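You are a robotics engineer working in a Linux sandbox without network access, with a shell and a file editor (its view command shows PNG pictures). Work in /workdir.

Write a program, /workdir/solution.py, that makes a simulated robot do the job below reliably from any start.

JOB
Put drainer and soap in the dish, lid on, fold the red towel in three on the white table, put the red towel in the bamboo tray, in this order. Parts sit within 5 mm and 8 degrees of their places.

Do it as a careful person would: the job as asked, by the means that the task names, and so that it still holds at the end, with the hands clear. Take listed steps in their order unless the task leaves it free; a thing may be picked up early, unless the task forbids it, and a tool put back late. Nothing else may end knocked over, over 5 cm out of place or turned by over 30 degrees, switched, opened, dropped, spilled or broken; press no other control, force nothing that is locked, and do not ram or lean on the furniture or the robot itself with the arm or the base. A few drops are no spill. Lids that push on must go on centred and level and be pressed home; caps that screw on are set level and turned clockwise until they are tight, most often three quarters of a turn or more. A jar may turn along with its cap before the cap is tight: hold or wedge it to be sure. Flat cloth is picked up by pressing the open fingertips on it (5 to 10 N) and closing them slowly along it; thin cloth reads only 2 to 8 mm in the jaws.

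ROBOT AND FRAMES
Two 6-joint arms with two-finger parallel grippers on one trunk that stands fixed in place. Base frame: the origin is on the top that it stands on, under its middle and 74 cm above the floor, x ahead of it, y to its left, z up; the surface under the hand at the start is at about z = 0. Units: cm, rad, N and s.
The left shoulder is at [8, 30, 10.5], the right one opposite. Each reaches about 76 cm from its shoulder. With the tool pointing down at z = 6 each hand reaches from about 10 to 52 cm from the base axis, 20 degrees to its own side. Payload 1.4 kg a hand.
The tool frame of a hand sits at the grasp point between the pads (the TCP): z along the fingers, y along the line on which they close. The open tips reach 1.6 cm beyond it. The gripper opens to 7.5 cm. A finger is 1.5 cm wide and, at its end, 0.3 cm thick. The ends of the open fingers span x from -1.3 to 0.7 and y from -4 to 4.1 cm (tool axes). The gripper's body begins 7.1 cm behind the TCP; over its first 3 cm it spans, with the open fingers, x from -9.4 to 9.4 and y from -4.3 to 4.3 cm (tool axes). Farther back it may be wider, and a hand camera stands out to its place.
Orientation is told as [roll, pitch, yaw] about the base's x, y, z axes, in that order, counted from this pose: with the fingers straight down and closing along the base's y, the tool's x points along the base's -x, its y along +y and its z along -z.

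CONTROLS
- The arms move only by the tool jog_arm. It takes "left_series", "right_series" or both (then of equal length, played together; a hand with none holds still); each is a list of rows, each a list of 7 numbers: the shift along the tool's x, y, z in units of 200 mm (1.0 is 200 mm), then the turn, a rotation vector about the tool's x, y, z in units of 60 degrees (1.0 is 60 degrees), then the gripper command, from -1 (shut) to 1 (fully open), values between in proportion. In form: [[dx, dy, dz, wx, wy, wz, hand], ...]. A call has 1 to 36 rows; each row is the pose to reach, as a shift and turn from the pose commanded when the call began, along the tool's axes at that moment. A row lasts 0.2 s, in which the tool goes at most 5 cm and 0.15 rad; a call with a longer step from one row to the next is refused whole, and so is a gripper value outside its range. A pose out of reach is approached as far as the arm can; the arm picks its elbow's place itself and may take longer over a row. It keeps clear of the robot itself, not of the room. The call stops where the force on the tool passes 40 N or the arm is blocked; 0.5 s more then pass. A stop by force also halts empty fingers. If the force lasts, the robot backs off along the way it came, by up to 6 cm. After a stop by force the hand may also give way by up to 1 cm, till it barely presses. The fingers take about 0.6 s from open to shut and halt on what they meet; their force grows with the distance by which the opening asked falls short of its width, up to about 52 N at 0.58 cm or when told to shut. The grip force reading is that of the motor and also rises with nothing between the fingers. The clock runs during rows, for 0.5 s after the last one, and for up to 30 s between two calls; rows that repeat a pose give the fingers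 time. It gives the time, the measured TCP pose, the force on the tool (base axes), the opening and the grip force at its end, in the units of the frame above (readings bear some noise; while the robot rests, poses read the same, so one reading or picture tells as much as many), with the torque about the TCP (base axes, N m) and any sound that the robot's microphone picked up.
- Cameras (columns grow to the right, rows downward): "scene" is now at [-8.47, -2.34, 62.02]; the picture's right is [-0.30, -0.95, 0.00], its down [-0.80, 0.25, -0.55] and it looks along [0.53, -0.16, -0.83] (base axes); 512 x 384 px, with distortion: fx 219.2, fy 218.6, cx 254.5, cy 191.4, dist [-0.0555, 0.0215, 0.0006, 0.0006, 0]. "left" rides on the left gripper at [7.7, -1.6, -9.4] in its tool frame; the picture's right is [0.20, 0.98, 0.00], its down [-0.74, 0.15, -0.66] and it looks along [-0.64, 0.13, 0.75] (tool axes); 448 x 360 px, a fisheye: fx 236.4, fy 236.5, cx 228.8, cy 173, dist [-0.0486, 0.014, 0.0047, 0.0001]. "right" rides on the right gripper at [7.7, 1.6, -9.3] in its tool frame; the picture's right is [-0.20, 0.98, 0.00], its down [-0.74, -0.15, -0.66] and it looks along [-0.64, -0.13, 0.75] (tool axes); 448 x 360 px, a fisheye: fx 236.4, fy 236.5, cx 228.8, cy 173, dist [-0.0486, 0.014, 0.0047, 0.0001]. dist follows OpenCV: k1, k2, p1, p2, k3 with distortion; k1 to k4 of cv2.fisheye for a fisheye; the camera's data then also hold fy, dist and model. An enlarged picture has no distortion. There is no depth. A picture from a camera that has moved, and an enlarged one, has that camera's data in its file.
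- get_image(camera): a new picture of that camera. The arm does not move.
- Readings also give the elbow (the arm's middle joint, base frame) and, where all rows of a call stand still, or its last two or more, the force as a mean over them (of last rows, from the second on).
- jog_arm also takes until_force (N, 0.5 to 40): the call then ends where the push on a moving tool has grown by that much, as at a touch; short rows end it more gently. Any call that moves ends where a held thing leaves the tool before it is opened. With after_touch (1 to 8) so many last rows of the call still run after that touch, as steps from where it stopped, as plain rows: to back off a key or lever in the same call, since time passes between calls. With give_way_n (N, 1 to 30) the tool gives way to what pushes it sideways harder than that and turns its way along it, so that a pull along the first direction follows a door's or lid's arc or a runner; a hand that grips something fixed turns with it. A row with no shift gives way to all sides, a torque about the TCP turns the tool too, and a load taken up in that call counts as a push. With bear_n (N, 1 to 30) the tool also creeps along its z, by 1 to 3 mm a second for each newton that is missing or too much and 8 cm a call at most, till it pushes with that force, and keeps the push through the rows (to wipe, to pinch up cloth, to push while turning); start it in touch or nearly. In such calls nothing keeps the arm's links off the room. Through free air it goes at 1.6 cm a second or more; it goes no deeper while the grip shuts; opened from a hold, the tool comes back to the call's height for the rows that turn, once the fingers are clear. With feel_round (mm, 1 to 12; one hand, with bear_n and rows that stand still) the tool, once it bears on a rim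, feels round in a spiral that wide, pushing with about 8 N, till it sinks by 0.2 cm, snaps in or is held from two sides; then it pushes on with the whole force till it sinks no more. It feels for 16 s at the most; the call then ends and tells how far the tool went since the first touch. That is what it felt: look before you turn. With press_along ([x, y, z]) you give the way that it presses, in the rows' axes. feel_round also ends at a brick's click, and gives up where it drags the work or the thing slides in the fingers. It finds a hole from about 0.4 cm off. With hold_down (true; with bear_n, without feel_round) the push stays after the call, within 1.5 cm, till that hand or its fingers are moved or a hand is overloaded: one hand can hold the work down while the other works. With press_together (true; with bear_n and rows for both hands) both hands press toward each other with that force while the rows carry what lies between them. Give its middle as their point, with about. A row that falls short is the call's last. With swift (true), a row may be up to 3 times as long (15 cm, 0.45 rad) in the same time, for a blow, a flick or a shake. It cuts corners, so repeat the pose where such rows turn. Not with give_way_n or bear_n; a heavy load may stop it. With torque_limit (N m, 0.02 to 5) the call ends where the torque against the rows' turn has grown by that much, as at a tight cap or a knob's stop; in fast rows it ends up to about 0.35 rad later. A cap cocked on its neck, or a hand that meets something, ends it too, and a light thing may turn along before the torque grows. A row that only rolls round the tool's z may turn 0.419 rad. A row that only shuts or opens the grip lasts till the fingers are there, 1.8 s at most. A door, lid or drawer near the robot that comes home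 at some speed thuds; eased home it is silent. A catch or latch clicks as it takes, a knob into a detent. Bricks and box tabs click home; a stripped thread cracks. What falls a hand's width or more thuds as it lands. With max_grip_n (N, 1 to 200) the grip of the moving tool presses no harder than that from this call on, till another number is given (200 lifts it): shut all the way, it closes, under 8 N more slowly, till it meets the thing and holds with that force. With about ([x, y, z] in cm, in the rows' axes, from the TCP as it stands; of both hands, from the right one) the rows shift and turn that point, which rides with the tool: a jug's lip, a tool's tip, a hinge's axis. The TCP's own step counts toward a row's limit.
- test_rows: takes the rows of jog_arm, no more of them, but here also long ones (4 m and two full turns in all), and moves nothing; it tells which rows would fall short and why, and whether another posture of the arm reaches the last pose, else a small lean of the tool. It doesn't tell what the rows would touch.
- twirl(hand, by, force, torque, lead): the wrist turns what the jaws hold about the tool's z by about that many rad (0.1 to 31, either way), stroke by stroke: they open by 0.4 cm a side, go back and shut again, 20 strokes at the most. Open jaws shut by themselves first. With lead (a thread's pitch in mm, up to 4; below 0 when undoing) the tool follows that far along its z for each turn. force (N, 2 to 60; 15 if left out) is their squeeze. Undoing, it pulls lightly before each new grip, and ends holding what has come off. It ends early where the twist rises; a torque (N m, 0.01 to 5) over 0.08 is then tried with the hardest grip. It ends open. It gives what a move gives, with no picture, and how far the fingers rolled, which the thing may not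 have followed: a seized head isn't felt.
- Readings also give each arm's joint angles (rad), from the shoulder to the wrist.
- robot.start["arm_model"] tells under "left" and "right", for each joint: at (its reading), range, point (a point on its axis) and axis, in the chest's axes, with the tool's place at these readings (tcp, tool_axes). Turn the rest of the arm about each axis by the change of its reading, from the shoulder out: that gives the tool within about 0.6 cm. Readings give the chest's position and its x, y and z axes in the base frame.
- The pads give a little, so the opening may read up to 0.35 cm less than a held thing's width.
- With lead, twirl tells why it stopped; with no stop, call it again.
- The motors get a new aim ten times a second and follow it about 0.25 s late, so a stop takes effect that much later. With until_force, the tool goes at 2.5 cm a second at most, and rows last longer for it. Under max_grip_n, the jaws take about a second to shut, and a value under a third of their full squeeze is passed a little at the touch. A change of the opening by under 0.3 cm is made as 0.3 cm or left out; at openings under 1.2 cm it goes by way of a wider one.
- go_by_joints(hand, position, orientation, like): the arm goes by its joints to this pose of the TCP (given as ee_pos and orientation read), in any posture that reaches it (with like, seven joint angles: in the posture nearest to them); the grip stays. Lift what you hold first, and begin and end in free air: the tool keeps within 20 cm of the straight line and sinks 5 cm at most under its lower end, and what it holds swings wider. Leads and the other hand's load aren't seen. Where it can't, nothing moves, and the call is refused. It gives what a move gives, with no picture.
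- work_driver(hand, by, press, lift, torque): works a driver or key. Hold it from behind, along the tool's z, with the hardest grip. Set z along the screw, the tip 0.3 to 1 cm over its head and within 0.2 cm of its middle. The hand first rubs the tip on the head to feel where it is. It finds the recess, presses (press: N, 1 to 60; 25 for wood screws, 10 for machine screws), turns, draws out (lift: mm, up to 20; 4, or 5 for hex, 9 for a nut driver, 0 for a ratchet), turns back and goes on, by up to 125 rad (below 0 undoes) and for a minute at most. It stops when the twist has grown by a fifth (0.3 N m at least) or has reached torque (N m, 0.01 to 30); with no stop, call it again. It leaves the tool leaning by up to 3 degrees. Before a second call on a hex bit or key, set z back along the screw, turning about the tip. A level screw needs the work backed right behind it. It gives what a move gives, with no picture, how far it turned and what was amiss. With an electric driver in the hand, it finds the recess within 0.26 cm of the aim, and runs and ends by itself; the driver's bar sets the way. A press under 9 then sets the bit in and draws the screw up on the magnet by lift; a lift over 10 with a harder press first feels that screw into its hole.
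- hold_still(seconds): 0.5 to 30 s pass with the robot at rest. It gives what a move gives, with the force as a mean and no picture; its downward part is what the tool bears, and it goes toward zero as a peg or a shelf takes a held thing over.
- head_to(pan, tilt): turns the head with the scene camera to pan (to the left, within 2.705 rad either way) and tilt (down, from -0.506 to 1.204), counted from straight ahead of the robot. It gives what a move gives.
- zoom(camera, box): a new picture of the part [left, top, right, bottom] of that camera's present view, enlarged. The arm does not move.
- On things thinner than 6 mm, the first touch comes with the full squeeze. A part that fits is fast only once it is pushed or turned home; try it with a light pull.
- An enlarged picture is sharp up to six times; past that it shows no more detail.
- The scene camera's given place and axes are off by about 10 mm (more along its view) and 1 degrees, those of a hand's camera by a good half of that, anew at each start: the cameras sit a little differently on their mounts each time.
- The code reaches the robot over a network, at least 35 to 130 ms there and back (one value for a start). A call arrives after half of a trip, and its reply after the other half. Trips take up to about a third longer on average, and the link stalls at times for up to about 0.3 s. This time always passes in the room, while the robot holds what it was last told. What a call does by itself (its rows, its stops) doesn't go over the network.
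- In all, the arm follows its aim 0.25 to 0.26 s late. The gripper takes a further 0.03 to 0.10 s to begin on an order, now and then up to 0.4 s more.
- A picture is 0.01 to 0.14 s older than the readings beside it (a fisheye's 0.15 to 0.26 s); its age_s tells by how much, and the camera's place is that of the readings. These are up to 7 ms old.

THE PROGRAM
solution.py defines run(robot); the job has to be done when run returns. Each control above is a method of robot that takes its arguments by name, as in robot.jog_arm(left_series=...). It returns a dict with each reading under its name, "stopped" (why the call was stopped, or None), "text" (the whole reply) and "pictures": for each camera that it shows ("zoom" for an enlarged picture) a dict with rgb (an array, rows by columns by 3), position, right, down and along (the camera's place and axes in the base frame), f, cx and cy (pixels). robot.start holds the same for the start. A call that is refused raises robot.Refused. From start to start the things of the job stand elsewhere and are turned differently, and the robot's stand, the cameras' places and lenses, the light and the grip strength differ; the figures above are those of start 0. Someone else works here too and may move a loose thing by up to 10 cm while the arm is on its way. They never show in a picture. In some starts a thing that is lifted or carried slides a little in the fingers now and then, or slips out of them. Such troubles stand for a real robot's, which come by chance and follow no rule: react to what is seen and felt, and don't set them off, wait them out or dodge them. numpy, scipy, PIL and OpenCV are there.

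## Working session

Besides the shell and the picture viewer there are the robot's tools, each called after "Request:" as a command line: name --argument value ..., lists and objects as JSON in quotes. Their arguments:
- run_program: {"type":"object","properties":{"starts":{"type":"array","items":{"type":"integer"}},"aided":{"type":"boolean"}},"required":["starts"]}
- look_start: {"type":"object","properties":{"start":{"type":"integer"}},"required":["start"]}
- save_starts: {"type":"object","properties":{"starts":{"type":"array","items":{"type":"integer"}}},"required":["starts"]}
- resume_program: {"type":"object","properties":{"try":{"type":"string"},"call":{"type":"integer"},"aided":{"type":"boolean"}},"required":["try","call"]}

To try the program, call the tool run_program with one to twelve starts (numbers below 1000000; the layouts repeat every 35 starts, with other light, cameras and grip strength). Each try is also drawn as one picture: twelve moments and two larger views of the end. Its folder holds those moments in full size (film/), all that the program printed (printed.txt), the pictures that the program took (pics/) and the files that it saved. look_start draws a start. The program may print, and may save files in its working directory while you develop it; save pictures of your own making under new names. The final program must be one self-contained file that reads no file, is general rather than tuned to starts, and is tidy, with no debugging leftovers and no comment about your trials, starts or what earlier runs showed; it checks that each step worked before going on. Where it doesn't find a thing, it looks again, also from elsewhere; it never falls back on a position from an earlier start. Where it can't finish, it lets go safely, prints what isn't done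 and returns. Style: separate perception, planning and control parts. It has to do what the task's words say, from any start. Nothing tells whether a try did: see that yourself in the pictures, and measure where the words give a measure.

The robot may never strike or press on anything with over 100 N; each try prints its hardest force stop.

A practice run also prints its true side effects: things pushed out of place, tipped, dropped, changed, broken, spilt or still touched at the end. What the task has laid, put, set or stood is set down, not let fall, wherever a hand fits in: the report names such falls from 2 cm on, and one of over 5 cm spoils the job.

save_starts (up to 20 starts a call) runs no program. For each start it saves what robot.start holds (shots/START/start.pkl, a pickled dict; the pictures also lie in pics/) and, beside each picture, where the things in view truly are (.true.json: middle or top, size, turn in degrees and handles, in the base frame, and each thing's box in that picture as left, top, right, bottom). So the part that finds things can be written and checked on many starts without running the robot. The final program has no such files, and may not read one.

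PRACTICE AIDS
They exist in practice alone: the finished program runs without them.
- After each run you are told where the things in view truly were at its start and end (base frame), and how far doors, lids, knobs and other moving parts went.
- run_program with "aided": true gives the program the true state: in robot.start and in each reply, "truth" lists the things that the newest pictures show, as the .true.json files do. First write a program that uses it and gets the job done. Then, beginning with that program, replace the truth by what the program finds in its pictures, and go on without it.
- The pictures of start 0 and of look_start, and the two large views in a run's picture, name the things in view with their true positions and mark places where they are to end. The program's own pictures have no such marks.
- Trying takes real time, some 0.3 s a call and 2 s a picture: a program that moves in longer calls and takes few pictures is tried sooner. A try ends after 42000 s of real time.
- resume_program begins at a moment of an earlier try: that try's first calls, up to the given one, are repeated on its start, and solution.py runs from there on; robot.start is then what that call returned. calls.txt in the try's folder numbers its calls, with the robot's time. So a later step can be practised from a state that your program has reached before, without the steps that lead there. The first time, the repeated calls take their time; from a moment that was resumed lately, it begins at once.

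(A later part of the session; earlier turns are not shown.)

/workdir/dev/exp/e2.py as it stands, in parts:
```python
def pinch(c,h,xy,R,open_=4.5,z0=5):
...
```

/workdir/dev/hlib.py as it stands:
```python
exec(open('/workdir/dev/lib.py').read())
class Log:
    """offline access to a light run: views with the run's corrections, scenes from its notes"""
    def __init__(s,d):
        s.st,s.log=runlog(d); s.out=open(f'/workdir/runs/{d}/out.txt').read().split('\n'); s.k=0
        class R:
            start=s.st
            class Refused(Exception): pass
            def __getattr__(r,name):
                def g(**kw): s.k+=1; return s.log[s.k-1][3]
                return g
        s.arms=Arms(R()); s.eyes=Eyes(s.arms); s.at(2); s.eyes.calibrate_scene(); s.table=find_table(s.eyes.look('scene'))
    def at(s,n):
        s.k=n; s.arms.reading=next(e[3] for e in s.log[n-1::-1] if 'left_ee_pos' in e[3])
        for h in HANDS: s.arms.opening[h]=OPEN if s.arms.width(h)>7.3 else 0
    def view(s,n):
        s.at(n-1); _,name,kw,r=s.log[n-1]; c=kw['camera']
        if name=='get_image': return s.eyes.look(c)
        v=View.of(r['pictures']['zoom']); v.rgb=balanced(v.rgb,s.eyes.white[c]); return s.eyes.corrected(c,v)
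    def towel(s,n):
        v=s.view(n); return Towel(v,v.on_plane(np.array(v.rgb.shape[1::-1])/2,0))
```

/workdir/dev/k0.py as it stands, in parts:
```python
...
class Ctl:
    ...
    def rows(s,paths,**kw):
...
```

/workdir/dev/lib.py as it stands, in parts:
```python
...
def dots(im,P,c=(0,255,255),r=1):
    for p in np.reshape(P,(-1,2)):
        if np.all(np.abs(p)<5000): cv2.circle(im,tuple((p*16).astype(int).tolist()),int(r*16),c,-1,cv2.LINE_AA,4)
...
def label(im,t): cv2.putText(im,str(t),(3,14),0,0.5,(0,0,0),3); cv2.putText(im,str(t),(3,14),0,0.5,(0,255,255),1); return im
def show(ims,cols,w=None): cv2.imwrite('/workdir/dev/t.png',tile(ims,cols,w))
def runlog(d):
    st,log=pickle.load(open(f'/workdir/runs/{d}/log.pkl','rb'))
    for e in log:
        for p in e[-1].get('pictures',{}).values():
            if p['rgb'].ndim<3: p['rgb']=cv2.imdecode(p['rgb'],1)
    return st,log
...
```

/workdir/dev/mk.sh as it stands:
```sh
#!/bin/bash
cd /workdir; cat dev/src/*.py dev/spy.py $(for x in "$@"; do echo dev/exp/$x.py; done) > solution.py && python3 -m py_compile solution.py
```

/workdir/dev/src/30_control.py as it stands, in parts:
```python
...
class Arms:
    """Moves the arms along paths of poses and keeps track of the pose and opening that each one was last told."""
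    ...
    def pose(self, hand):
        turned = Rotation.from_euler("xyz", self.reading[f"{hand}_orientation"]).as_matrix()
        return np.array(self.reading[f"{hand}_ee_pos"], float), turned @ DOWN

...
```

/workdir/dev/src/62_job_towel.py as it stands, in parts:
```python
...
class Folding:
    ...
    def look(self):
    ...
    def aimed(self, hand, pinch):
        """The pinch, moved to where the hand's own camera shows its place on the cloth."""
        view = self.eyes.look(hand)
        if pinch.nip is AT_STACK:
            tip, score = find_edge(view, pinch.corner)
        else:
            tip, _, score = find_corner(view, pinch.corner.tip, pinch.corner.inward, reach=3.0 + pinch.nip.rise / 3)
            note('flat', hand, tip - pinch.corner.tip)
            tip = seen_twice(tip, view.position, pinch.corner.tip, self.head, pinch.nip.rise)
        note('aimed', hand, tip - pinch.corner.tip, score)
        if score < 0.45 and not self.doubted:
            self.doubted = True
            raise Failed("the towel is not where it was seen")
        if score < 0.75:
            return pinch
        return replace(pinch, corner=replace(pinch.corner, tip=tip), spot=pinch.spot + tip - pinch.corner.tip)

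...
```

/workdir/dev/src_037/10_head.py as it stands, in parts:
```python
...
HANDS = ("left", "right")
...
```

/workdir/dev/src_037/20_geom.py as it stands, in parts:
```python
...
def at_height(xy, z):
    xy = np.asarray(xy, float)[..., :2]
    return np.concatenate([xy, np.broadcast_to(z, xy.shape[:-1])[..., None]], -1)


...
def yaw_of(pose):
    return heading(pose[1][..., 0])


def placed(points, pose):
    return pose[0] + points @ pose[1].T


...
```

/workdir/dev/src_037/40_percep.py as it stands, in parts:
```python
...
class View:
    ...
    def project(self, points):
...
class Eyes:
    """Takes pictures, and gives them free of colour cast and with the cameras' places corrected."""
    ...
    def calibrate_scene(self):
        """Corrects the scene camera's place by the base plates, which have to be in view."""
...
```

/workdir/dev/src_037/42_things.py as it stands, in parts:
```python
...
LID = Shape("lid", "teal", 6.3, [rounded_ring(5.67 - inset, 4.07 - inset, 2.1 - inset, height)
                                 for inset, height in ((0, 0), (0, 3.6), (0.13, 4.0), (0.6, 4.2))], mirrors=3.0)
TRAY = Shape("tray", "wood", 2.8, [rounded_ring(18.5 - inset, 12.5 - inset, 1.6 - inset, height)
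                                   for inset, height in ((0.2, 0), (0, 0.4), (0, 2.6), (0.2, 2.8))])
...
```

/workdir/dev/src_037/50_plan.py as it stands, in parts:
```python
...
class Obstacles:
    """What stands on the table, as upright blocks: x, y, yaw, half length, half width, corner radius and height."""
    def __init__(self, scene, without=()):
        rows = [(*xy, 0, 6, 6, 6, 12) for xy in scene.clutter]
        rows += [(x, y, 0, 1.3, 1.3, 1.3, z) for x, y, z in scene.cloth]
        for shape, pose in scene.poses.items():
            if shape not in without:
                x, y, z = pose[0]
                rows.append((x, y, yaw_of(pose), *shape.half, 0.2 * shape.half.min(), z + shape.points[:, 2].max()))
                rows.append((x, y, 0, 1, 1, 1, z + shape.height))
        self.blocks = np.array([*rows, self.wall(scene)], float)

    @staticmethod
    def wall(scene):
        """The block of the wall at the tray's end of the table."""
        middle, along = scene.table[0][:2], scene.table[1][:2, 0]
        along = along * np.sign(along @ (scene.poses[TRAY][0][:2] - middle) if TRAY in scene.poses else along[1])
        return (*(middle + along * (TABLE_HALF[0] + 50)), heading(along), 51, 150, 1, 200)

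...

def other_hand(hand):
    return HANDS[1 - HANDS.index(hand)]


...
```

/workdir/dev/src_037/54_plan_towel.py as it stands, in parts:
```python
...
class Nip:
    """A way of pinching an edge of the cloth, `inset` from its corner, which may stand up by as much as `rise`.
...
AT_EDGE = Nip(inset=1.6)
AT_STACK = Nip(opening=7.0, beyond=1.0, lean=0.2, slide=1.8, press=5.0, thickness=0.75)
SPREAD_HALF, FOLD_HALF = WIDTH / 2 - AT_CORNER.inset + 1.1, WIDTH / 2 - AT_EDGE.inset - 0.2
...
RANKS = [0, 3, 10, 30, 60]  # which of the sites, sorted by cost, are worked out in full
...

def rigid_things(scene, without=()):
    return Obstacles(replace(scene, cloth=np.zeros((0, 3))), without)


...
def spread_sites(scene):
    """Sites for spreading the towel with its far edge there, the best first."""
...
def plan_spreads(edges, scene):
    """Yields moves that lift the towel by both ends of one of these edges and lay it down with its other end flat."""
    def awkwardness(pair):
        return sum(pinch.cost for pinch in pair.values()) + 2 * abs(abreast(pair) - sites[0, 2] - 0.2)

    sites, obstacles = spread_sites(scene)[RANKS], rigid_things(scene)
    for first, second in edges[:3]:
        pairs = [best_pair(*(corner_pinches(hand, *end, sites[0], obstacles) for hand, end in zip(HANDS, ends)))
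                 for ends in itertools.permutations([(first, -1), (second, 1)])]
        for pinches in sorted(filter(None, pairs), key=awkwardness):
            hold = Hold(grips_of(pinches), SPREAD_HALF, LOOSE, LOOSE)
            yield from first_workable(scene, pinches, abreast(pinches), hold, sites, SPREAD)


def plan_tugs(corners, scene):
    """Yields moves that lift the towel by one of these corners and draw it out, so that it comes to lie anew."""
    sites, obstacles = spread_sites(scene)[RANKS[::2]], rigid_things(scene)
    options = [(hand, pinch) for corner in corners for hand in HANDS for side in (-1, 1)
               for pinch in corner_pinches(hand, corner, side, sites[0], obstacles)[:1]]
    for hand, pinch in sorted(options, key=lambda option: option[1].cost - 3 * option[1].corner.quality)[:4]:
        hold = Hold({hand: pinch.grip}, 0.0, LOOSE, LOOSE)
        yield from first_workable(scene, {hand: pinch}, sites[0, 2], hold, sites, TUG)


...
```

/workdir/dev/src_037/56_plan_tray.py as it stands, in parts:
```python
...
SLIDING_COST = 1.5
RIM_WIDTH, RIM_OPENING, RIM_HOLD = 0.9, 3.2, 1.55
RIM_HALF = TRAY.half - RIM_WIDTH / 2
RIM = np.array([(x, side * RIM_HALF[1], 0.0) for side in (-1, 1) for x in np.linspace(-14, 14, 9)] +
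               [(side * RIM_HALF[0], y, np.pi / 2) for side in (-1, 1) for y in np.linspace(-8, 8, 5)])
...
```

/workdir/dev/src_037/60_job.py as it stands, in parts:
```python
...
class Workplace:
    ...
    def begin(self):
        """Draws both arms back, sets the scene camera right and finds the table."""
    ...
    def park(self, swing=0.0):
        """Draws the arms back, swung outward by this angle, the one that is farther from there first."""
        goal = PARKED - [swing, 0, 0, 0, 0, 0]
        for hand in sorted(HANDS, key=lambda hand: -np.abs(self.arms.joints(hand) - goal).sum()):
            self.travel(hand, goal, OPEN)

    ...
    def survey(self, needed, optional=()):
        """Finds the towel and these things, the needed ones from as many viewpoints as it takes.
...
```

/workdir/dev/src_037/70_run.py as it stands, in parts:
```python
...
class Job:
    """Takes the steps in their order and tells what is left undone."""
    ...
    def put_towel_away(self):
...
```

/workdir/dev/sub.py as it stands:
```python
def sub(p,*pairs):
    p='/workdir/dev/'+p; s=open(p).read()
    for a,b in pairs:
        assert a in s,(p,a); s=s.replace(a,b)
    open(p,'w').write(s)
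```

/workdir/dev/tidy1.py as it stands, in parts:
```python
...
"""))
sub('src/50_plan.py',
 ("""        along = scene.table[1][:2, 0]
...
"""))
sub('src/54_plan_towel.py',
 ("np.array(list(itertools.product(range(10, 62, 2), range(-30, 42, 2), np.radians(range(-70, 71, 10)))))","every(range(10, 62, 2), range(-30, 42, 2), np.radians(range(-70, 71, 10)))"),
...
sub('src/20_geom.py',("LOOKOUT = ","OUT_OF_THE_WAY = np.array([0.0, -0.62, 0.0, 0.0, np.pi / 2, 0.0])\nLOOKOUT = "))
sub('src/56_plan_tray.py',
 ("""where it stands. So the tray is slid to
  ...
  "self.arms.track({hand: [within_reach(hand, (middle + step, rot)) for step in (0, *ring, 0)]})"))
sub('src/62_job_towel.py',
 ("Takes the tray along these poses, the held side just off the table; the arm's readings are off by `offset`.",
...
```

View /workdir/dev/t.png

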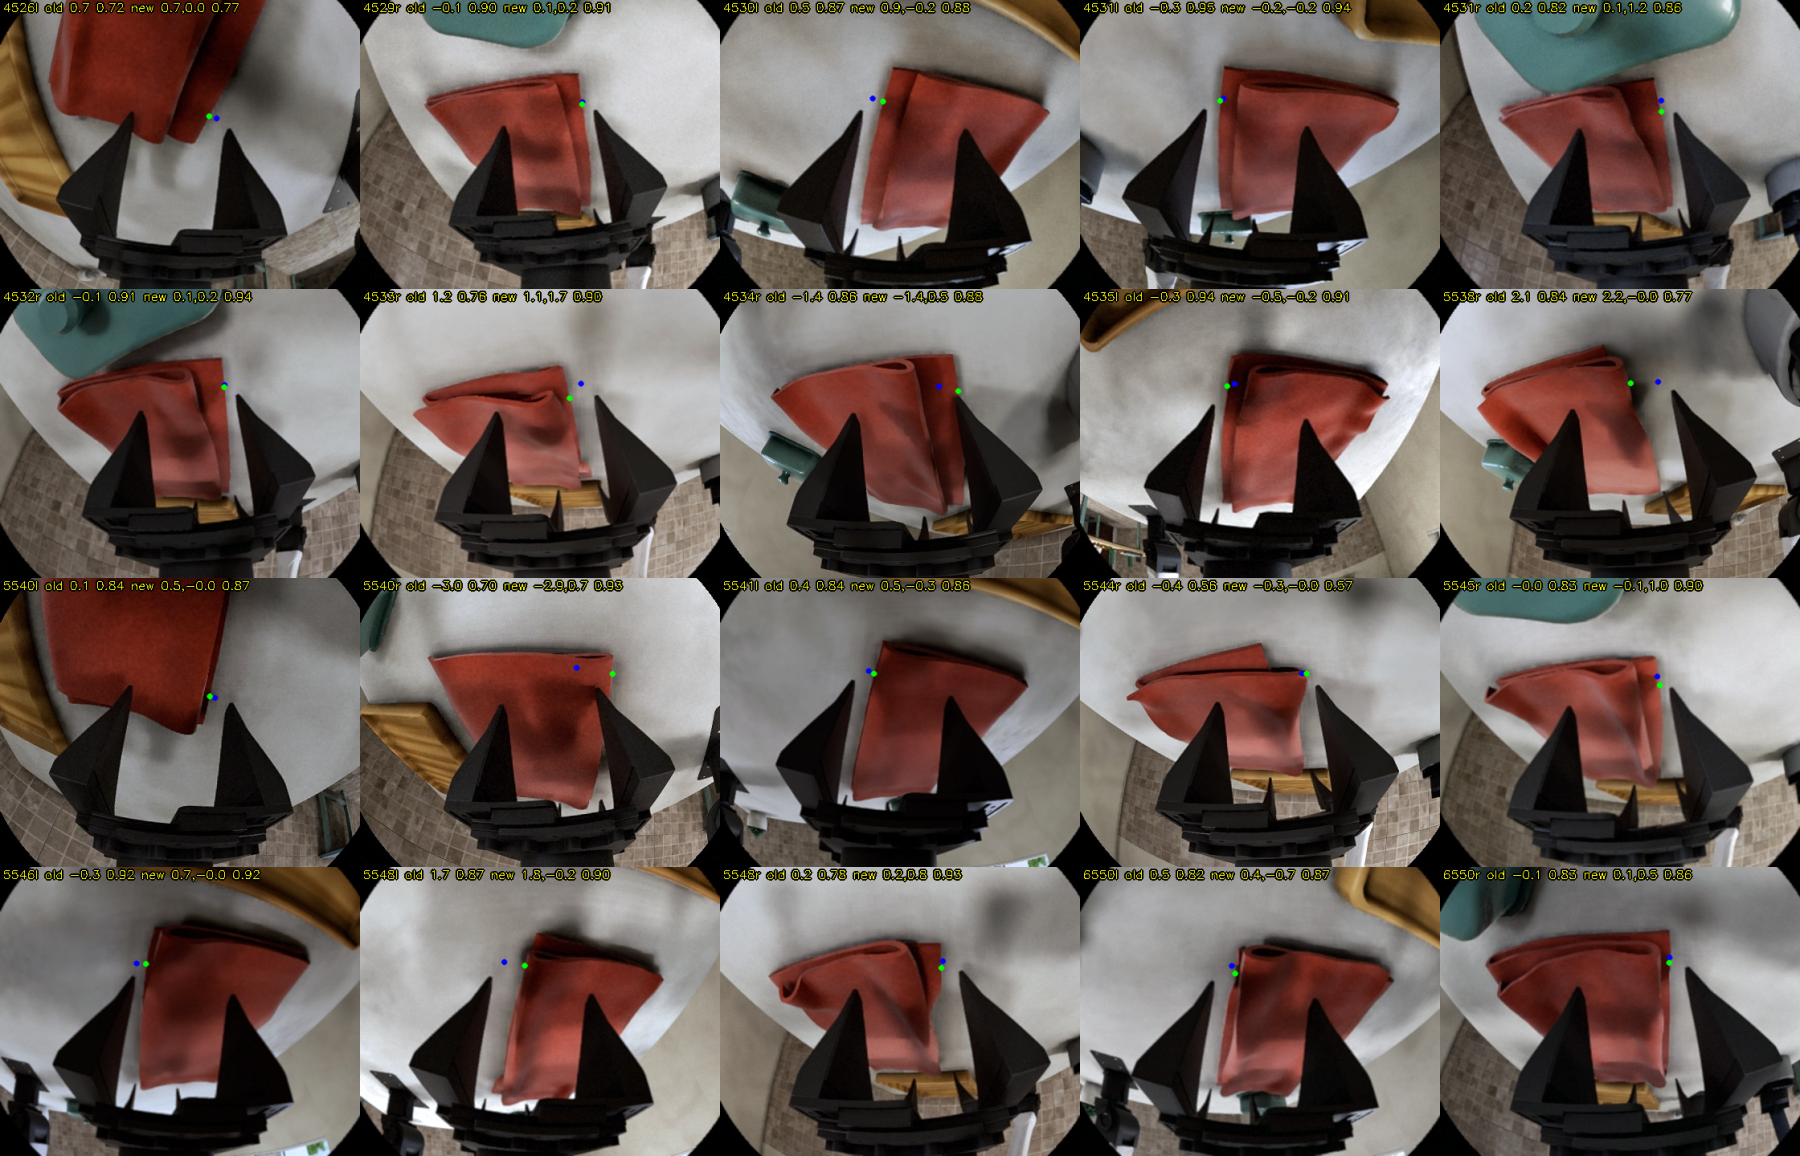

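```bash
cd /workdir/dev; sed -n 1,75p src/42_things.py; cat src/70_run.py; cat exp/p4.py; cat exp/light.py; sed -n 1,135p src/60_job.py
```

```text
# ======================================================================================================================
# Perception: rigid things
# ======================================================================================================================

def rounded_ring(half_length, half_width, radius, height):
    angles = np.radians(np.arange(0, 91, 15)[None] + np.arange(0, 360, 90)[:, None])
    corners = np.array([[1, 1], [-1, 1], [-1, -1], [1, -1]]) * (half_length - radius, half_width - radius)
    return at_height((corners[:, None] + radius * direction(angles)).reshape(-1, 2), height)


def bulged_ring(half_length, half_width, power, height):
    rays = direction(np.radians(np.arange(0, 360, 7.5)))
    return at_height(rays / np.linalg.norm(rays, power, axis=1, keepdims=True) * (half_length, half_width), height)


class Shape:
    """A thing as the convex hull of some rings. Its origin is the middle of its foot, and x runs along its length.

    Below `mirrors` its sides show the table rather than their own colour.
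    """

    def __init__(self, name, material, height, rings, mirrors=-1.0):
        self.name, self.material, self.height, self.mirrors = name, material, height, mirrors
        self.points = np.concatenate(rings)
        self.half = self.points[:, :2].max(0)


DISH = Shape("dish", "teal", 1.3, [bulged_ring(6.17, 4.56, 4.9, 0.1), bulged_ring(6.2, 4.59, 4.9, 0.3),
                                   rounded_ring(5.05, 3.45, 1.65, 1.2)])
DRAINER = Shape("drainer", "wood", 1.3, [rounded_ring(4.2, 2.6, 0.1, height) for height in (0.55, 1.3)])
SOAP = Shape("soap", "purple", 1.9, [rounded_ring(3.1 - inset, 2.0 - inset, 0.6 - inset, height)
                                     for inset, height in ((0.3, 0.08), (0, 0.55), (0, 1.35), (0.3, 1.82))])
LID = Shape("lid", "teal", 6.3, [rounded_ring(5.67 - inset, 4.07 - inset, 2.1 - inset, height)
                                 for inset, height in ((0, 0), (0, 3.6), (0.13, 4.0), (0.6, 4.2))], mirrors=3.0)
TRAY = Shape("tray", "wood", 2.8, [rounded_ring(18.5 - inset, 12.5 - inset, 1.6 - inset, height)
                                   for inset, height in ((0.2, 0), (0, 0.4), (0, 2.6), (0.2, 2.8))])
THINGS = (TRAY, LID, DISH, SOAP, DRAINER)
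TABLE_HALF = np.array([69.0, 35.0])
SEAT = {DRAINER: 0.6, SOAP: 1.9, LID: 0.5}


def outline(view, shape, pose, count=96):
    """Evenly spaced points of the thing's outline as this camera sees it, in the thing's own frame."""
    rays = placed(shape.points, pose) - view.position
    along = unit(rays.mean(0))
    right = unit(np.cross(view.axes[:, 1], along))
    flat = rays @ np.stack([right, np.cross(along, right)], 1) / (rays @ along)[:, None]
    hull = cv2.convexHull(flat.astype(np.float32), returnPoints=False)[:, 0]
    hull = np.append(hull, hull[0])
    length = np.append(0, np.cumsum(np.linalg.norm(np.diff(flat[hull], axis=0), axis=1)))
    marks = np.linspace(0, length[-1], count, endpoint=False)
    return np.stack([np.interp(marks, length, column) for column in shape.points[hull].T], 1)


def silhouette(view, shape, pose, margin=0.0):
    pixels = view.project(placed(outline(view, shape, pose, 48), pose))
    return hull_mask(view, [pixels], margin * scale_at(view, pose[0]))


def material_map(view, shape):
    """Where the picture shows the thing's material, with its slots filled in."""
    strength = colour_strength(view.rgb, shape.material)
    if shape is DRAINER:
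        slot = int(0.45 * view.matrix[0, 0] / (view.position[2] / max(-view.axes[2, 2], 0.6))) | 1
        disc = cv2.getStructuringElement(cv2.MORPH_ELLIPSE, (slot + 2, slot + 2))
        strength = cv2.morphologyEx(strength, cv2.MORPH_CLOSE, disc)
    return strength


def edges_near(rgb, strength, hidden, pixels, reach):
    """For each point of an outline: its outward normal, the edge's place, whether there is one, whether it is hidden.

    The edge is the steepest change of colour close to where the material ends.


# ======================================================================================================================
# The job as a whole
# ======================================================================================================================

class Job:
    """Takes the steps in their order and tells what is left undone."""

    def __init__(self, robot):
        self.place = Workplace(robot)
        self.undone = []

    def attempt(self, step, what):
        try:
            step()
        except Failed as reason:
            self.undone.append(f"{what}: {reason}")
            return False
        return True

    def run(self):
        if not self.attempt(self.place.begin, "the whole job"):
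            return self.undone
        if self.attempt(self.assemble_dish, "the soap dish, and so the towel"):
            lid = self.place.scene.poses[LID]
            self.attempt(self.put_towel_away, "the towel")
            self.attempt(partial(self.check_lid, lid), "the soap dish")
        self.attempt(self.place.park, "drawing the hands back")
        return self.undone

    def assemble_dish(self):
        self.place.survey(THINGS)
        Assembly(self.place).run()
        note('PARTS', [truth_error(s) for s in Assembly.ORDER])

    def put_towel_away(self):
        sliding = Sliding(self.place)
        folding = Folding(self.place, sliding)
        for _ in range(2):
            try:
                folding.run()
            finally:
                self.attempt(sliding.put_back, "putting the tray back")
            if folding.stowed(folding.look()):
                return
        raise Failed("it does not stay folded in the tray")

    def check_lid(self, seated):
        """If the lid is not where it was put on, sees whether the dish went with it, and else puts it on again."""
        scene, assembly = self.place.scene, Assembly(self.place)
        self.place.survey((LID,))
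        if distance(scene.poses[LID][0], seated[0]) > 2.0:
            self.place.survey((LID, DISH))
            scene.poses.update({shape: scene.seat(shape) for shape in (DRAINER, SOAP)})
            if not assembly.still_seated(LID):
                assembly.run(seated=2)


def run(robot):
    undone = Job(robot).run()
    note('END', undone)
    print("Not done: " + "; ".join(undone) + "." if undone else "The job is done.")
@guarded
def run(robot):
    place=Workplace(robot); place.begin(); place.survey(THINGS); Assembly(place).run(); F = Folding(place, Sliding(place)); n = start_number(); r = np.random.default_rng(n)
    towel = F.look(); slide = plan_clearing(F.scene)
    if slide: F.sliding.slide(*slide); towel = F.look()
    edges = towel.likely_edges(towel.corners)[1:]; cs = towel.corners
    move = (n % 2 and plan_spread([edges[k] for k in r.permutation(len(edges))], F.scene)) or plan_tug([cs[r.integers(len(cs))]], F.scene) or plan_tug(cs, F.scene)
    try: F.take(move); F.stroke(move.site, SPREAD if len(move.pinches) > 1 else TUG); F.release(0.0)
    except Failed as e: note('failed', e); F.let_go()
    for k in range(6):
        try:
            towel = F.look()
            if towel.open_edges(): return note('OPEN after', k)
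            if k < 5: F.advance(towel)
        except Failed as e: note('failed', e); F.let_go()

def keep_hands(*a): pass
def keep_scene(*a): pass
def keep_fit(*a): pass
class suppress:
    def __init__(s, k): s.k = k
    def __enter__(s): pass
    def __exit__(s, t, e, tb):
        if t and issubclass(t, s.k): note('failed', e); return True
run = guarded(run)


# ======================================================================================================================
# The job: getting about and looking round
# ======================================================================================================================

class Workplace:
    """The robot at its table: moves the hands through free air and keeps the scene up to date."""

    HEAD_TILT = 1.0

    def __init__(self, robot):
        self.arms = Arms(robot)
        self.eyes = Eyes(self.arms)
        self.scene = None
        self.pan = None

    def begin(self):
        """Draws both arms back, sets the scene camera right and finds the table."""
        self.play({hand: np.linspace(self.arms.joints(hand), PARKED, 30) for hand in HANDS}, OPEN)
        self.turn_head(0.0)
        if not self.eyes.calibrate_scene():
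            self.eyes.calibrate_scene()
        self.scene = Scene(find_table(self.eyes.look("scene")))
        note('table', self.scene.table[0], np.degrees(yaw_of(self.scene.table)), self.eyes.correction['scene'])

    def turn_head(self, pan):
        if pan != self.pan:
            self.arms.call("head_to", pan=pan, tilt=self.HEAD_TILT)
            self.pan = pan

    def play(self, paths, opening):
        """Moves the arms together along paths of joint angles."""
        count = int(max(rows_needed(hand, path)[-1] for hand, path in paths.items())) + 1
        poses = {hand: [(*forward(hand, joints), opening) for joints in spread_over(hand, path, count)]
                 for hand, path in paths.items()}
        if not self.arms.follow(poses):
            raise Failed("an arm was stopped on its way")
        for hand in self.arms.unsure & set(paths):
            self.arms.resync(hand, paths[hand])

    def travel(self, hand, joints, opening, scene=None):
        """Takes an empty hand to these joint angles, round all that is known to be in the way."""
        if joints is None or joint_room(joints) < 0:
            raise Failed(f"the {hand} hand cannot reach its aim")
        self.arms.check_aim(hand)
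        start, other = inverse(hand, *self.arms.aim[hand]), other_hand(hand)
        start = self.arms.joints(hand) if joint_room(start) < -0.05 else start
        if np.abs(joints - start).max() > 0.03:
            path = joint_path(hand, start, joints, opening, Obstacles(scene or self.scene),
                              arm_spheres(other, self.arms.joints(other), OPEN))
            if path is None:
                raise Failed(f"the {hand} arm finds no free way")
            self.play({hand: path}, opening)

    def park(self, swing=0.0):
        """Draws the arms back, swung outward by this angle, the one that is farther from there first."""
        goal = PARKED - [swing, 0, 0, 0, 0, 0]
        for hand in sorted(HANDS, key=lambda hand: -np.abs(self.arms.joints(hand) - goal).sum()):
            self.travel(hand, goal, OPEN)

    def viewpoints(self):
        """Brings one camera after another into place: the head's past the arms, then those of the hands."""
        for swing, pan in ((0.0, 0.0), (0.9, 0.0), (-0.5, 0.0), (0.9, -0.6), (0.9, 0.6)):
            self.park(swing)
            self.turn_head(pan)
            yield "scene"
        for hand, swing in itertools.product(HANDS[::-1], (0.8, 0.0, -0.8)):
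            self.park()
            self.travel(hand, LOOKOUT - [swing, 0, 0, 0, 0, 0], OPEN)
            yield hand

    def survey(self, needed, optional=()):
        """Finds the towel and these things, the needed ones from as many viewpoints as it takes.

        A doubtful sighting of a needed thing counts only if it is the best from three viewpoints.
        """
        scene, doubtful = self.scene, {shape: NOT_SEEN for shape in THINGS if shape in (*needed, *optional)}
        for count, camera in enumerate(self.viewpoints(), 1):
            whole = self.eyes.look(camera)
            for shape in list(doubtful):
                doubtful[shape] = best_fit(doubtful[shape], find_thing(self.eyes, camera, whole, shape, scene))
                if doubtful[shape][1] > BEYOND_DOUBT[shape]:
                    scene.poses[shape], _ = doubtful.pop(shape)
                    doubtful.update({other: NOT_SEEN for other in doubtful if other.material == shape.material})
            if count == 1:
                overview, scene.cloth = whole, cloth_points(whole, scene.table)
            sighted = {shape: pose for shape, (pose, _) in doubtful.items() if pose}
            missing = [shape for shape in needed if shape in doubtful and (count < 3 or shape not in sighted)]
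            scene.poses.update({} if missing else sighted)
            scene.clutter = find_clutter(overview, scene)
            if not missing:
                return
        raise Failed(f"the {missing[0].name} is nowhere to be seen")


# ======================================================================================================================
# The job: the soap dish
# ======================================================================================================================

class Assembly:
    """Puts the drainer, the soap and the lid in their places."""

    ORDER = (DRAINER, SOAP, LID)
    GRIP_FORCE = 25

    def __init__(self, workplace):
        self.place, self.arms, self.eyes = workplace, workplace.arms, workplace.eyes
        self.held, self.misses = None, 0

    def run(self, seated=0):
        """Moves one part after another until both a hand's camera and the head's show them all in their places."""
        scene = self.place.scene
        for _ in range(24):
            shape = next((later for later in self.ORDER[:seated:-1] if scene.on_dish(later)), self.ORDER[seated])
            try:
                error = self.move(shape, shape is self.ORDER[seated] and not scene.on_dish(LID))
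            except Failed as reason:
                note('failed', reason)
                error = self.let_go()
            self.look()
            note('seat error', shape.name, scene.seat_error(shape), error, truth_error(shape))
            tolerance = HANDLING[shape].tolerance
            if error is not None and self.close_enough((error + scene.seat_error(shape)) / 2, tolerance):
                seated += 1
            while not all(map(self.still_seated, self.ORDER[:seated])) and not scene.on_dish(LID):
                seated -= 1
            if seated == len(self.ORDER):
                return
        raise Failed(f"the {self.ORDER[seated].name} is not in its place")

    def look(self):
        """Finds the dish and those parts that no other one covers."""
        self.place.survey((LID,), (DISH,))
        if not self.place.scene.on_dish(LID):
```

```bash
cd /workdir/dev; cat > s1.py <<'E'
from sub import sub
sub('src/50_plan.py',
('''        for shape, pose in scene.poses.items():
            if shape not in without:
                x, y, z = pose[0]
                rows.append((x, y, yaw_of(pose), *shape.half, 0.2 * shape.half.min(), z + shape.points[:, 2].max()))
                rows.append((x, y, 0, 1, 1, 1, z + shape.height))
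        self.blocks = np.array([*rows, self.wall(scene)], float)
''','''        rows += [row for shape, pose in scene.poses.items() if shape not in without for row in self.body(shape, pose)]
        self.blocks = np.array([*rows, self.wall(scene)], float)

    def body(self, shape, pose):
        x, y, z = pose[0]
        return [(x, y, yaw_of(pose), *shape.half, 0.2 * shape.half.min(), z + shape.points[:, 2].max()),
                (x, y, 0, 1, 1, 1, z + shape.height)]
'''),
('''def other_hand(hand):''','''class OpenTrayObstacles(Obstacles):
    """The same for fingers that may reach into the tray, of which only the rim counts."""

    def body(self, shape, pose):
        if shape is not TRAY:
            return super().body(shape, pose)
        return [(*placed(at_height(side * RIM_HALF * axis, 0.0), pose)[:2], yaw_of(pose), *TRAY.half - RIM_HALF * axis,
                 0.1, TRAY.height) for axis in np.eye(2) for side in (-1, 1)]


def other_hand(hand):'''))
sub('src/56_plan_tray.py',
('''RIM_WIDTH, RIM_OPENING, RIM_HOLD = 0.9, 3.2, 1.55
RIM_HALF = TRAY.half - RIM_WIDTH / 2
''','''RIM_OPENING, RIM_HOLD = 3.2, 1.55
'''))
sub('src/42_things.py',
('''THINGS = (TRAY''','''RIM_WIDTH = 0.9
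RIM_HALF = TRAY.half - RIM_WIDTH / 2
THINGS = (TRAY'''))
sub('src/54_plan_towel.py',
('''def rigid_things(scene, without=()):
    return Obstacles(replace(''','''def rigid_things(scene, without=(), kind=Obstacles):
    return kind(replace('''),
('''spread_sites(scene)[RANKS], rigid_things(scene)''','''spread_sites(scene)[RANKS], rigid_things(scene, kind=OpenTrayObstacles)'''),
('''spread_sites(scene)[RANKS[::2]], rigid_things(scene)''','''spread_sites(scene)[RANKS[::2]], rigid_things(scene, kind=OpenTrayObstacles)'''),
('''AT_STACK = Nip(opening=7.0, beyond=1.0, lean=0.2, slide=1.8,''','''AT_STACK = Nip(opening=7.0, beyond=1.3, lean=0.2, slide=2.2,'''))
sub('src/62_job_towel.py',
('''        if score < 0.75:''','''        if score < (0.45 if pinch.nip is AT_STACK else 0.75):'''))
E
python3 s1.py; grep -n "" ../runs/037_start567/out.txt | sed -n '/ stow /,$p' | cut -c1-200 | head -40; grep -n "" ../runs/037_start567/calls.txt | sed -n 160,200p | cut -c1-150
```

```text
132:158 203s/644 stow -11.50 7.75 [36.46,43.45,2.45] [0.20,0.36]
133:158 203s/644 slide left [-0.1,12.05,3.15] 0.00 [39.46,40.45,4.54] [36.46,43.45,-0.7]
134:160 208s/649 rim at 0.00
135:163 212s/654 rim 0.78 [-0.14,11.96,2.92]
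136:165 219s/674 slid [0.06,0.24,-0.44] [0.0,-0.0,-0.01] 0.78 [-4.40,-0.90,-3.20]
137:172 226s/688 found tray 1.10 [36.64,43.67,-0.0]
138:173 226s/689 found lid 1.10 [39.63,-22.29,0.0]
139:175 226s/690 towel [[38.88,4.0],1.74,30.31,16.97] 494.41 2 True
140:175 226s/692 stow -11.50 4.27 [36.64,43.67,2.45] [0.20,0.28]
141:175 226s/692 pinch left [31.3,14.38] 0.20 2.67
142:176 231s/697 pinch right [35.14,-8.3] 0.28 1.93
143:179 236s/703 aimed left [0.15,0.03] 0.89
144:180 236s/704 aimed right [-0.05,-0.01] 0.92
145:183 241s/725 pressed {left:[[1.22,0.36,0.81],[-1.70,0.70,5.70]],right:[[1.12,0.0,0.82],[-2.00,1.00,6.60]]}
146:185 244s/754 lifted {left:1.04,right:0.95}
147:193 272s/891 found tray 1.10 [36.63,43.66,-0.0]
148:194 272s/892 found lid 1.10 [39.63,-22.29,0.0]
149:196 272s/894 towel [[35.52,46.55],0.62,28.67,18.80] 358.91 0 False
150:196 272s/894 spread site [46.0,2.0,0.0] 0.20
151:196 272s/895 spread site [46.0,2.0,0.0] 0.20
152:196 272s/896 spread site [46.0,2.0,0.0] 0.20
153:196 272s/896 spread site [46.0,2.0,0.0] 0.20
154:196 272s/897 failed the towel's corners are out of reach
155:198 272s/901 found tray 1.10 [36.64,43.66,-0.0]
156:199 272s/902 found lid 1.10 [39.63,-22.29,0.0]
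157:201 272s/903 towel [[35.53,46.54],0.63,28.70,18.76] 358.75 0 False
158:201 272s/904 spread site [46.0,2.0,0.0] 0.20
159:201 272s/905 spread site [46.0,2.0,0.0] 0.20
160:201 272s/905 spread site [46.0,2.0,0.0] 0.20
161:201 272s/906 spread site [46.0,2.0,0.0] 0.20
162:201 272s/907 failed the towel's corners are out of reach
163:203 272s/911 found tray 1.10 [36.63,43.66,-0.0]
164:204 272s/911 found lid 1.10 [39.63,-22.29,0.0]
165:206 272s/913 towel [[35.52,46.55],0.62,28.67,18.81] 359.41 0 False
166:206 272s/913 spread site [46.0,2.0,0.0] 0.20
167:206 272s/914 spread site [46.0,2.0,0.0] 0.20
168:206 272s/915 spread site [46.0,2.0,0.0] 0.20
169:206 272s/915 spread site [46.0,2.0,0.0] 0.20
170:206 272s/916 failed the towel's corners are out of reach
171:208 272s/920 found tray 1.08 [36.64,43.67,-0.0]
160:160 208.3 s get_image
161:161 209.8 s jog_arm
162:162 210.9 s jog_arm
163:163 211.9 s jog_arm
164:164 218.5 s jog_arm
165:165 219.3 s jog_arm
166:166 220.1 s jog_arm
167:167 220.8 s jog_arm
168:168 221.8 s jog_arm
169:169 223.0 s jog_arm
170:170 226.0 s jog_arm
171:171 226.0 s get_image
172:172 226.1 s zoom
173:173 226.3 s zoom
174:174 226.5 s get_image
175:175 226.6 s zoom
176:176 231.4 s jog_arm
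177:177 235.0 s jog_arm
178:178 236.2 s jog_arm
179:179 236.2 s get_image
180:180 236.4 s get_image
181:181 238.4 s jog_arm
182:182 240.1 s jog_arm
183:183 240.8 s jog_arm
184:184 243.3 s jog_arm
185:185 244.4 s jog_arm
186:186 253.4 s jog_arm
187:187 255.2 s jog_arm
188:188 259.2 s jog_arm
189:189 261.6 s jog_arm
190:190 266.7 s jog_arm
191:191 271.7 s jog_arm
192:192 271.7 s get_image
193:193 271.8 s zoom
194:194 272.0 s zoom
195:195 272.2 s get_image
196:196 272.3 s zoom
197:197 275.7 s get_image
198:198 275.8 s zoom
199:199 276.0 s zoom
200:200 276.1 s get_image
```

```bash
cd /workdir/dev; cat > exp/e17.py <<'E'
def keep_scene(*a): pass
def keep_fit(*a): pass
@guarded
def run(robot):
    robot.start['pictures'] = {}; J = Job(robot); J.place.arms.unsure = set(HANDS); J.place.begin(); J.place.park(0.3); J.place.survey((TRAY, LID)); J.put_towel_away()
E
bash mk.sh e17
```

```text
(no output)
```

Request:
resume_program --try "037_start567" --call 191

```text
start 567: the program ran to its end; ended at 1057 s after 482 calls; force stops 0; side effects: none; picture: runs/040_start567/film.png
truly, at the start (base frame, cm): teal soap dish middle [39.5, -22.0, 0.7], turned 25.0 degrees; slatted soap drainer middle [41.2, -43.0, 0.7], turned 160.0 degrees; purple soap bar middle [53.1, -18.9, 1.0], turned 2.0 degrees; teal china lid middle [21.5, -33.6, 3.2], turned -57.0 degrees; red towel middle [34.9, -0.7, 2.0], its own corners [[47.7, 5.5, 1.0], [32.0, 5.6, 0.3], [24.2, 4.8, 2.4], [38.8, -12.7, 0.3]], 26% lying open; white table top [30.5, -0.2, 0.0], turned 87.0 degrees; bamboo tray inside top [38.9, 30.7, 0.6], turned 80.0 degrees; bamboo tray middle [38.9, 30.7, 1.4], turned 80.0 degrees
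truly, at the end (base frame, cm): teal soap dish middle [39.4, -22.1, 0.7], turned 24.0 degrees; teal china lid middle [39.5, -22.2, 3.7], turned 24.0 degrees; red towel middle [36.8, 43.3, 1.5], its own corners [[21.7, 36.4, 0.9], [39.4, 59.3, 1.1], [52.6, 48.9, 1.1], [32.7, 27.5, 2.6]], 35% lying open; white table top [30.5, -0.2, 0.0], turned 87.0 degrees; bamboo tray inside top [37.2, 43.8, 0.6], turned 140.0 degrees; bamboo tray middle [37.2, 43.8, 1.4], turned 140.0 degrees
```

```bash
cd /workdir/dev; grep -v "found\|spread site\| flat " ../runs/040_start567/out.txt | cut -c1-170 | grep "failed\|towel \[\|lifted\|slide\|stow\|missed\|coax\|!\|fold site\|touch" | head -90; cat t52.py; python3 t52.py 040
```

```text
38 296s/56 towel [[35.52,46.54],0.62,28.68,18.79] 358.94 0 False
44 316s/128 missed []
45 317s/137 lifted {left:0.46}
57 339s/236 towel [[34.98,4.77],3.08,42.77,18.99] 539.53 0 False
57 339s/237 slide left [0.1,-12.05,3.15] 0.00 [36.64,43.67,2.45] [36.64,45.67,2.03]
73 359s/278 towel [[34.99,4.8],3.08,42.78,19.06] 539.47 0 False
82 386s/381 missed []
83 388s/395 lifted {left:0.72,right:0.49}
99 418s/587 towel [[17.05,1.47],1.86,40.60,19.94] 558.97 0 False
105 432s/648 missed []
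106 433s/654 lifted {right:0.29}
119 454s/735 towel [[31.39,7.16],0.12,39.45,23.66] 608.44 0 False
128 475s/804 missed []
129 476s/816 lifted {left:0.55,right:0.51}
144 501s/930 towel [[25.69,2.1],1.91,34.65,24.40] 501.00 0 False
150 513s/953 missed []
151 515s/960 lifted {left:0.39}
153 517s/972 ! jog_arm  [left hand out of reach, approached as far as the arm can: row 4 (row 4: joint 4 at its end (1 is at the shoulder); short by 0.4 cm and 0.087 rad)
154 518s/975 ! jog_arm  [left hand out of reach, approached as far as the arm can: row 1 (row 1: joint 4 at its end (1 is at the shoulder); short by 0.3 cm and 0.052 rad)
155 519s/979 ! jog_arm  [left hand out of reach, approached as far as the arm can: row 2 (row 2: joint 4 at its end (1 is at the shoulder); short by 0.5 cm and 0.105 rad)
156 520s/982 ! jog_arm  [left hand out of reach, approached as far as the arm can: row 1 (row 1: joint 4 at its end (1 is at the shoulder); short by 0.4 cm and 0.052 rad)
157 520s/985 ! jog_arm  [left hand out of reach, approached as far as the arm can: row 1 (row 1: joint 4 at its end (1 is at the shoulder); short by 0.5 cm and 0.052 rad)
158 521s/988 ! jog_arm  [left hand out of reach, approached as far as the arm can: row 1 (row 1: joint 4 at its end (1 is at the shoulder); short by 0.8 cm and 0.087 rad)
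159 522s/991 ! jog_arm  [left hand out of reach, approached as far as the arm can: row 1 (row 1: joint 4 at its end (1 is at the shoulder); short by 0.5 cm and 0.052 rad)
160 523s/994 ! jog_arm  [left hand out of reach, approached as far as the arm can: row 1 (row 1: joint 4 at its end (1 is at the shoulder); short by 0.5 cm and 0.035 rad)
160 523s/994 failed the towel has slipped or caught
169 529s/1006 towel [[26.68,2.66],2.01,34.71,24.88] 519.06 0 False
178 546s/1048 missed []
179 548s/1058 lifted {left:0.43,right:0.49}
194 573s/1171 towel [[23.51,2.89],1.55,37.82,12.25] 366.50 0 False
200 586s/1206 missed []
201 588s/1215 lifted {right:0.43}
214 609s/1315 towel [[26.6,5.1],0.44,27.95,18.93] 381.59 0 False
223 627s/1372 missed []
224 628s/1382 lifted {left:0.43,right:0.28}
239 653s/1498 towel [[24.76,4.15],1.47,34.82,20.60] 524.19 0 False
245 666s/1531 missed []
246 668s/1538 lifted {right:0.41}
259 689s/1622 towel [[37.07,4.43],3.06,44.40,16.01] 529.47 0 False
265 703s/1659 missed []
266 704s/1671 lifted {right:0.63}
278 729s/1817 towel [[29.86,6.27],0.04,33.18,18.17] 389.47 0 False
287 748s/1880 missed []
288 750s/1893 lifted {left:0.00,right:0.43}
295 760s/1965 missed []
296 761s/1978 lifted {left:0.85}
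310 787s/2123 towel [[24.12,4.15],1.74,33.67,17.04] 372.50 0 False
316 801s/2172 missed []
317 802s/2182 lifted {left:0.42}
329 825s/2300 towel [[29.44,-1.43],0.23,41.58,23.74] 549.56 0 False
338 841s/2346 missed []
339 843s/2358 lifted {left:0.49,right:0.42}
354 868s/2473 towel [[30.17,5.5],2.91,29.97,28.02] 712.56 0 False
363 886s/2518 missed []
364 888s/2529 lifted {left:0.24,right:0.41}
379 913s/2655 towel [[29.68,5.86],3.07,31.87,29.12] 866.62 2 False
379 913s/2660 fold site [34.0,4.0,-0.17] 3.00
388 933s/2701 missed []
389 934s/2709 lifted {left:0.39,right:0.26}
395 946s/2781 touch down 5.29 5.41
410 967s/2894 towel [[42.53,4.77],1.46,30.74,17.37] 503.25 1 True
410 967s/2897 stow -11.50 5.39 [30.52,42.38,3.27] [0.20,0.54]
410 967s/2897 slide left [0.1,-12.05,3.15] 0.00 [36.52,45.38,2.02] [30.52,42.38,3.27]
428 993s/2953 towel [[42.57,4.77],1.46,30.76,17.35] 503.66 1 True
428 993s/2955 stow -11.50 2.63 [30.66,42.81,3.26] [0.20,0.44]
435 1007s/2987 coax right 0.74 [-5.50,-3.10,0.20]
442 1011s/3029 missed []
443 1013s/3044 lifted {left:0.82,right:1.01}
457 1032s/3139 towel [[31.3,43.07],1.69,31.42,17.37] 508.22 1 True
460 1034s/3142 slide left [0.1,12.05,3.15] 0.00 [30.67,42.82,3.26] [36.64,43.67,2.45]
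482 1056s/3208 towel [[37.67,44.15],0.86,32.32,17.02] 507.41 0 True
exec(open('/workdir/dev/lib.py').read())
ims=[]
for d in sorted(glob.glob(f'/workdir/runs/{sys.argv[1]}_start*')):
    fs=sorted(glob.glob(d+'/*_towel.jpg'))
    for f in (fs[-3],fs[-1]): ims.append(label(cv2.imread(f),d.split('start')[-1]))
show(ims,6,300)
```

View /workdir/dev/t.png

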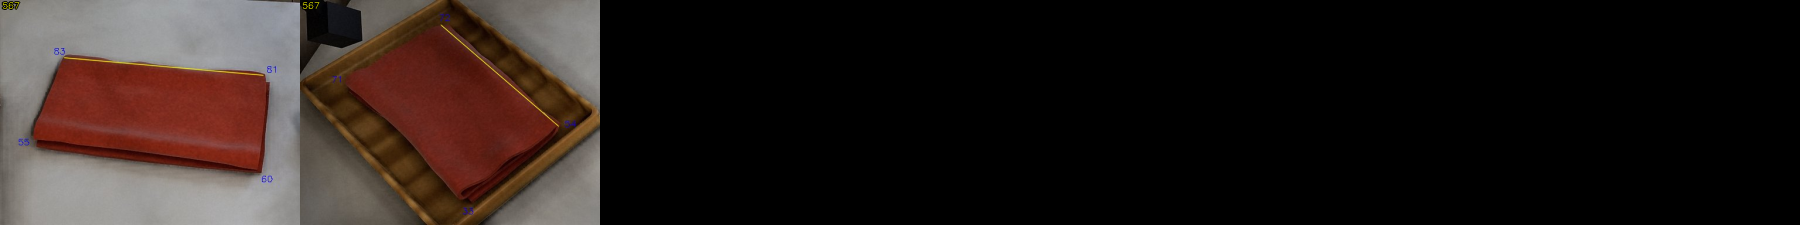

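```bash
cd /workdir/dev; cat > t77.py <<'E'
exec(open('hlib.py').read())
import ast
d=sys.argv[1]
class L2(Log):
    def __init__(s,d):
        s.st,s.log=runlog(d); s.out=open(f'/workdir/runs/{d}/out.txt').read().split('\n'); s.k=0
        class R:
            start=s.st
            class Refused(Exception): pass
            def __getattr__(r,name):
                def g(**kw): s.k+=1; return s.log[s.k-1][3]
                return g
        s.arms=Arms(R()); s.eyes=Eyes(s.arms); n=next(e[0] for e in s.log if e[1]=='head_to'); s.at(n); s.eyes.calibrate_scene(); s.eyes.look('scene')
L=L2(d); ims=[]
for l in L.out:
    if ' towel [' in l:
        n=int(l.split()[0]); v=L.view(n); ims.append(label(cv2.imread(f'/workdir/runs/{d}/{n:03d}_towel.jpg'),n))
    if ' pinch ' in l:
        dots(ims[-1],v.project(at_height(ast.literal_eval(l.split()[4]),0.5)),(0,255,0) if 'left' in l else (255,255,0),6)
show(ims[:20],5,380)
E
python3 t77.py 040_start567
```

```text
(no output)
```

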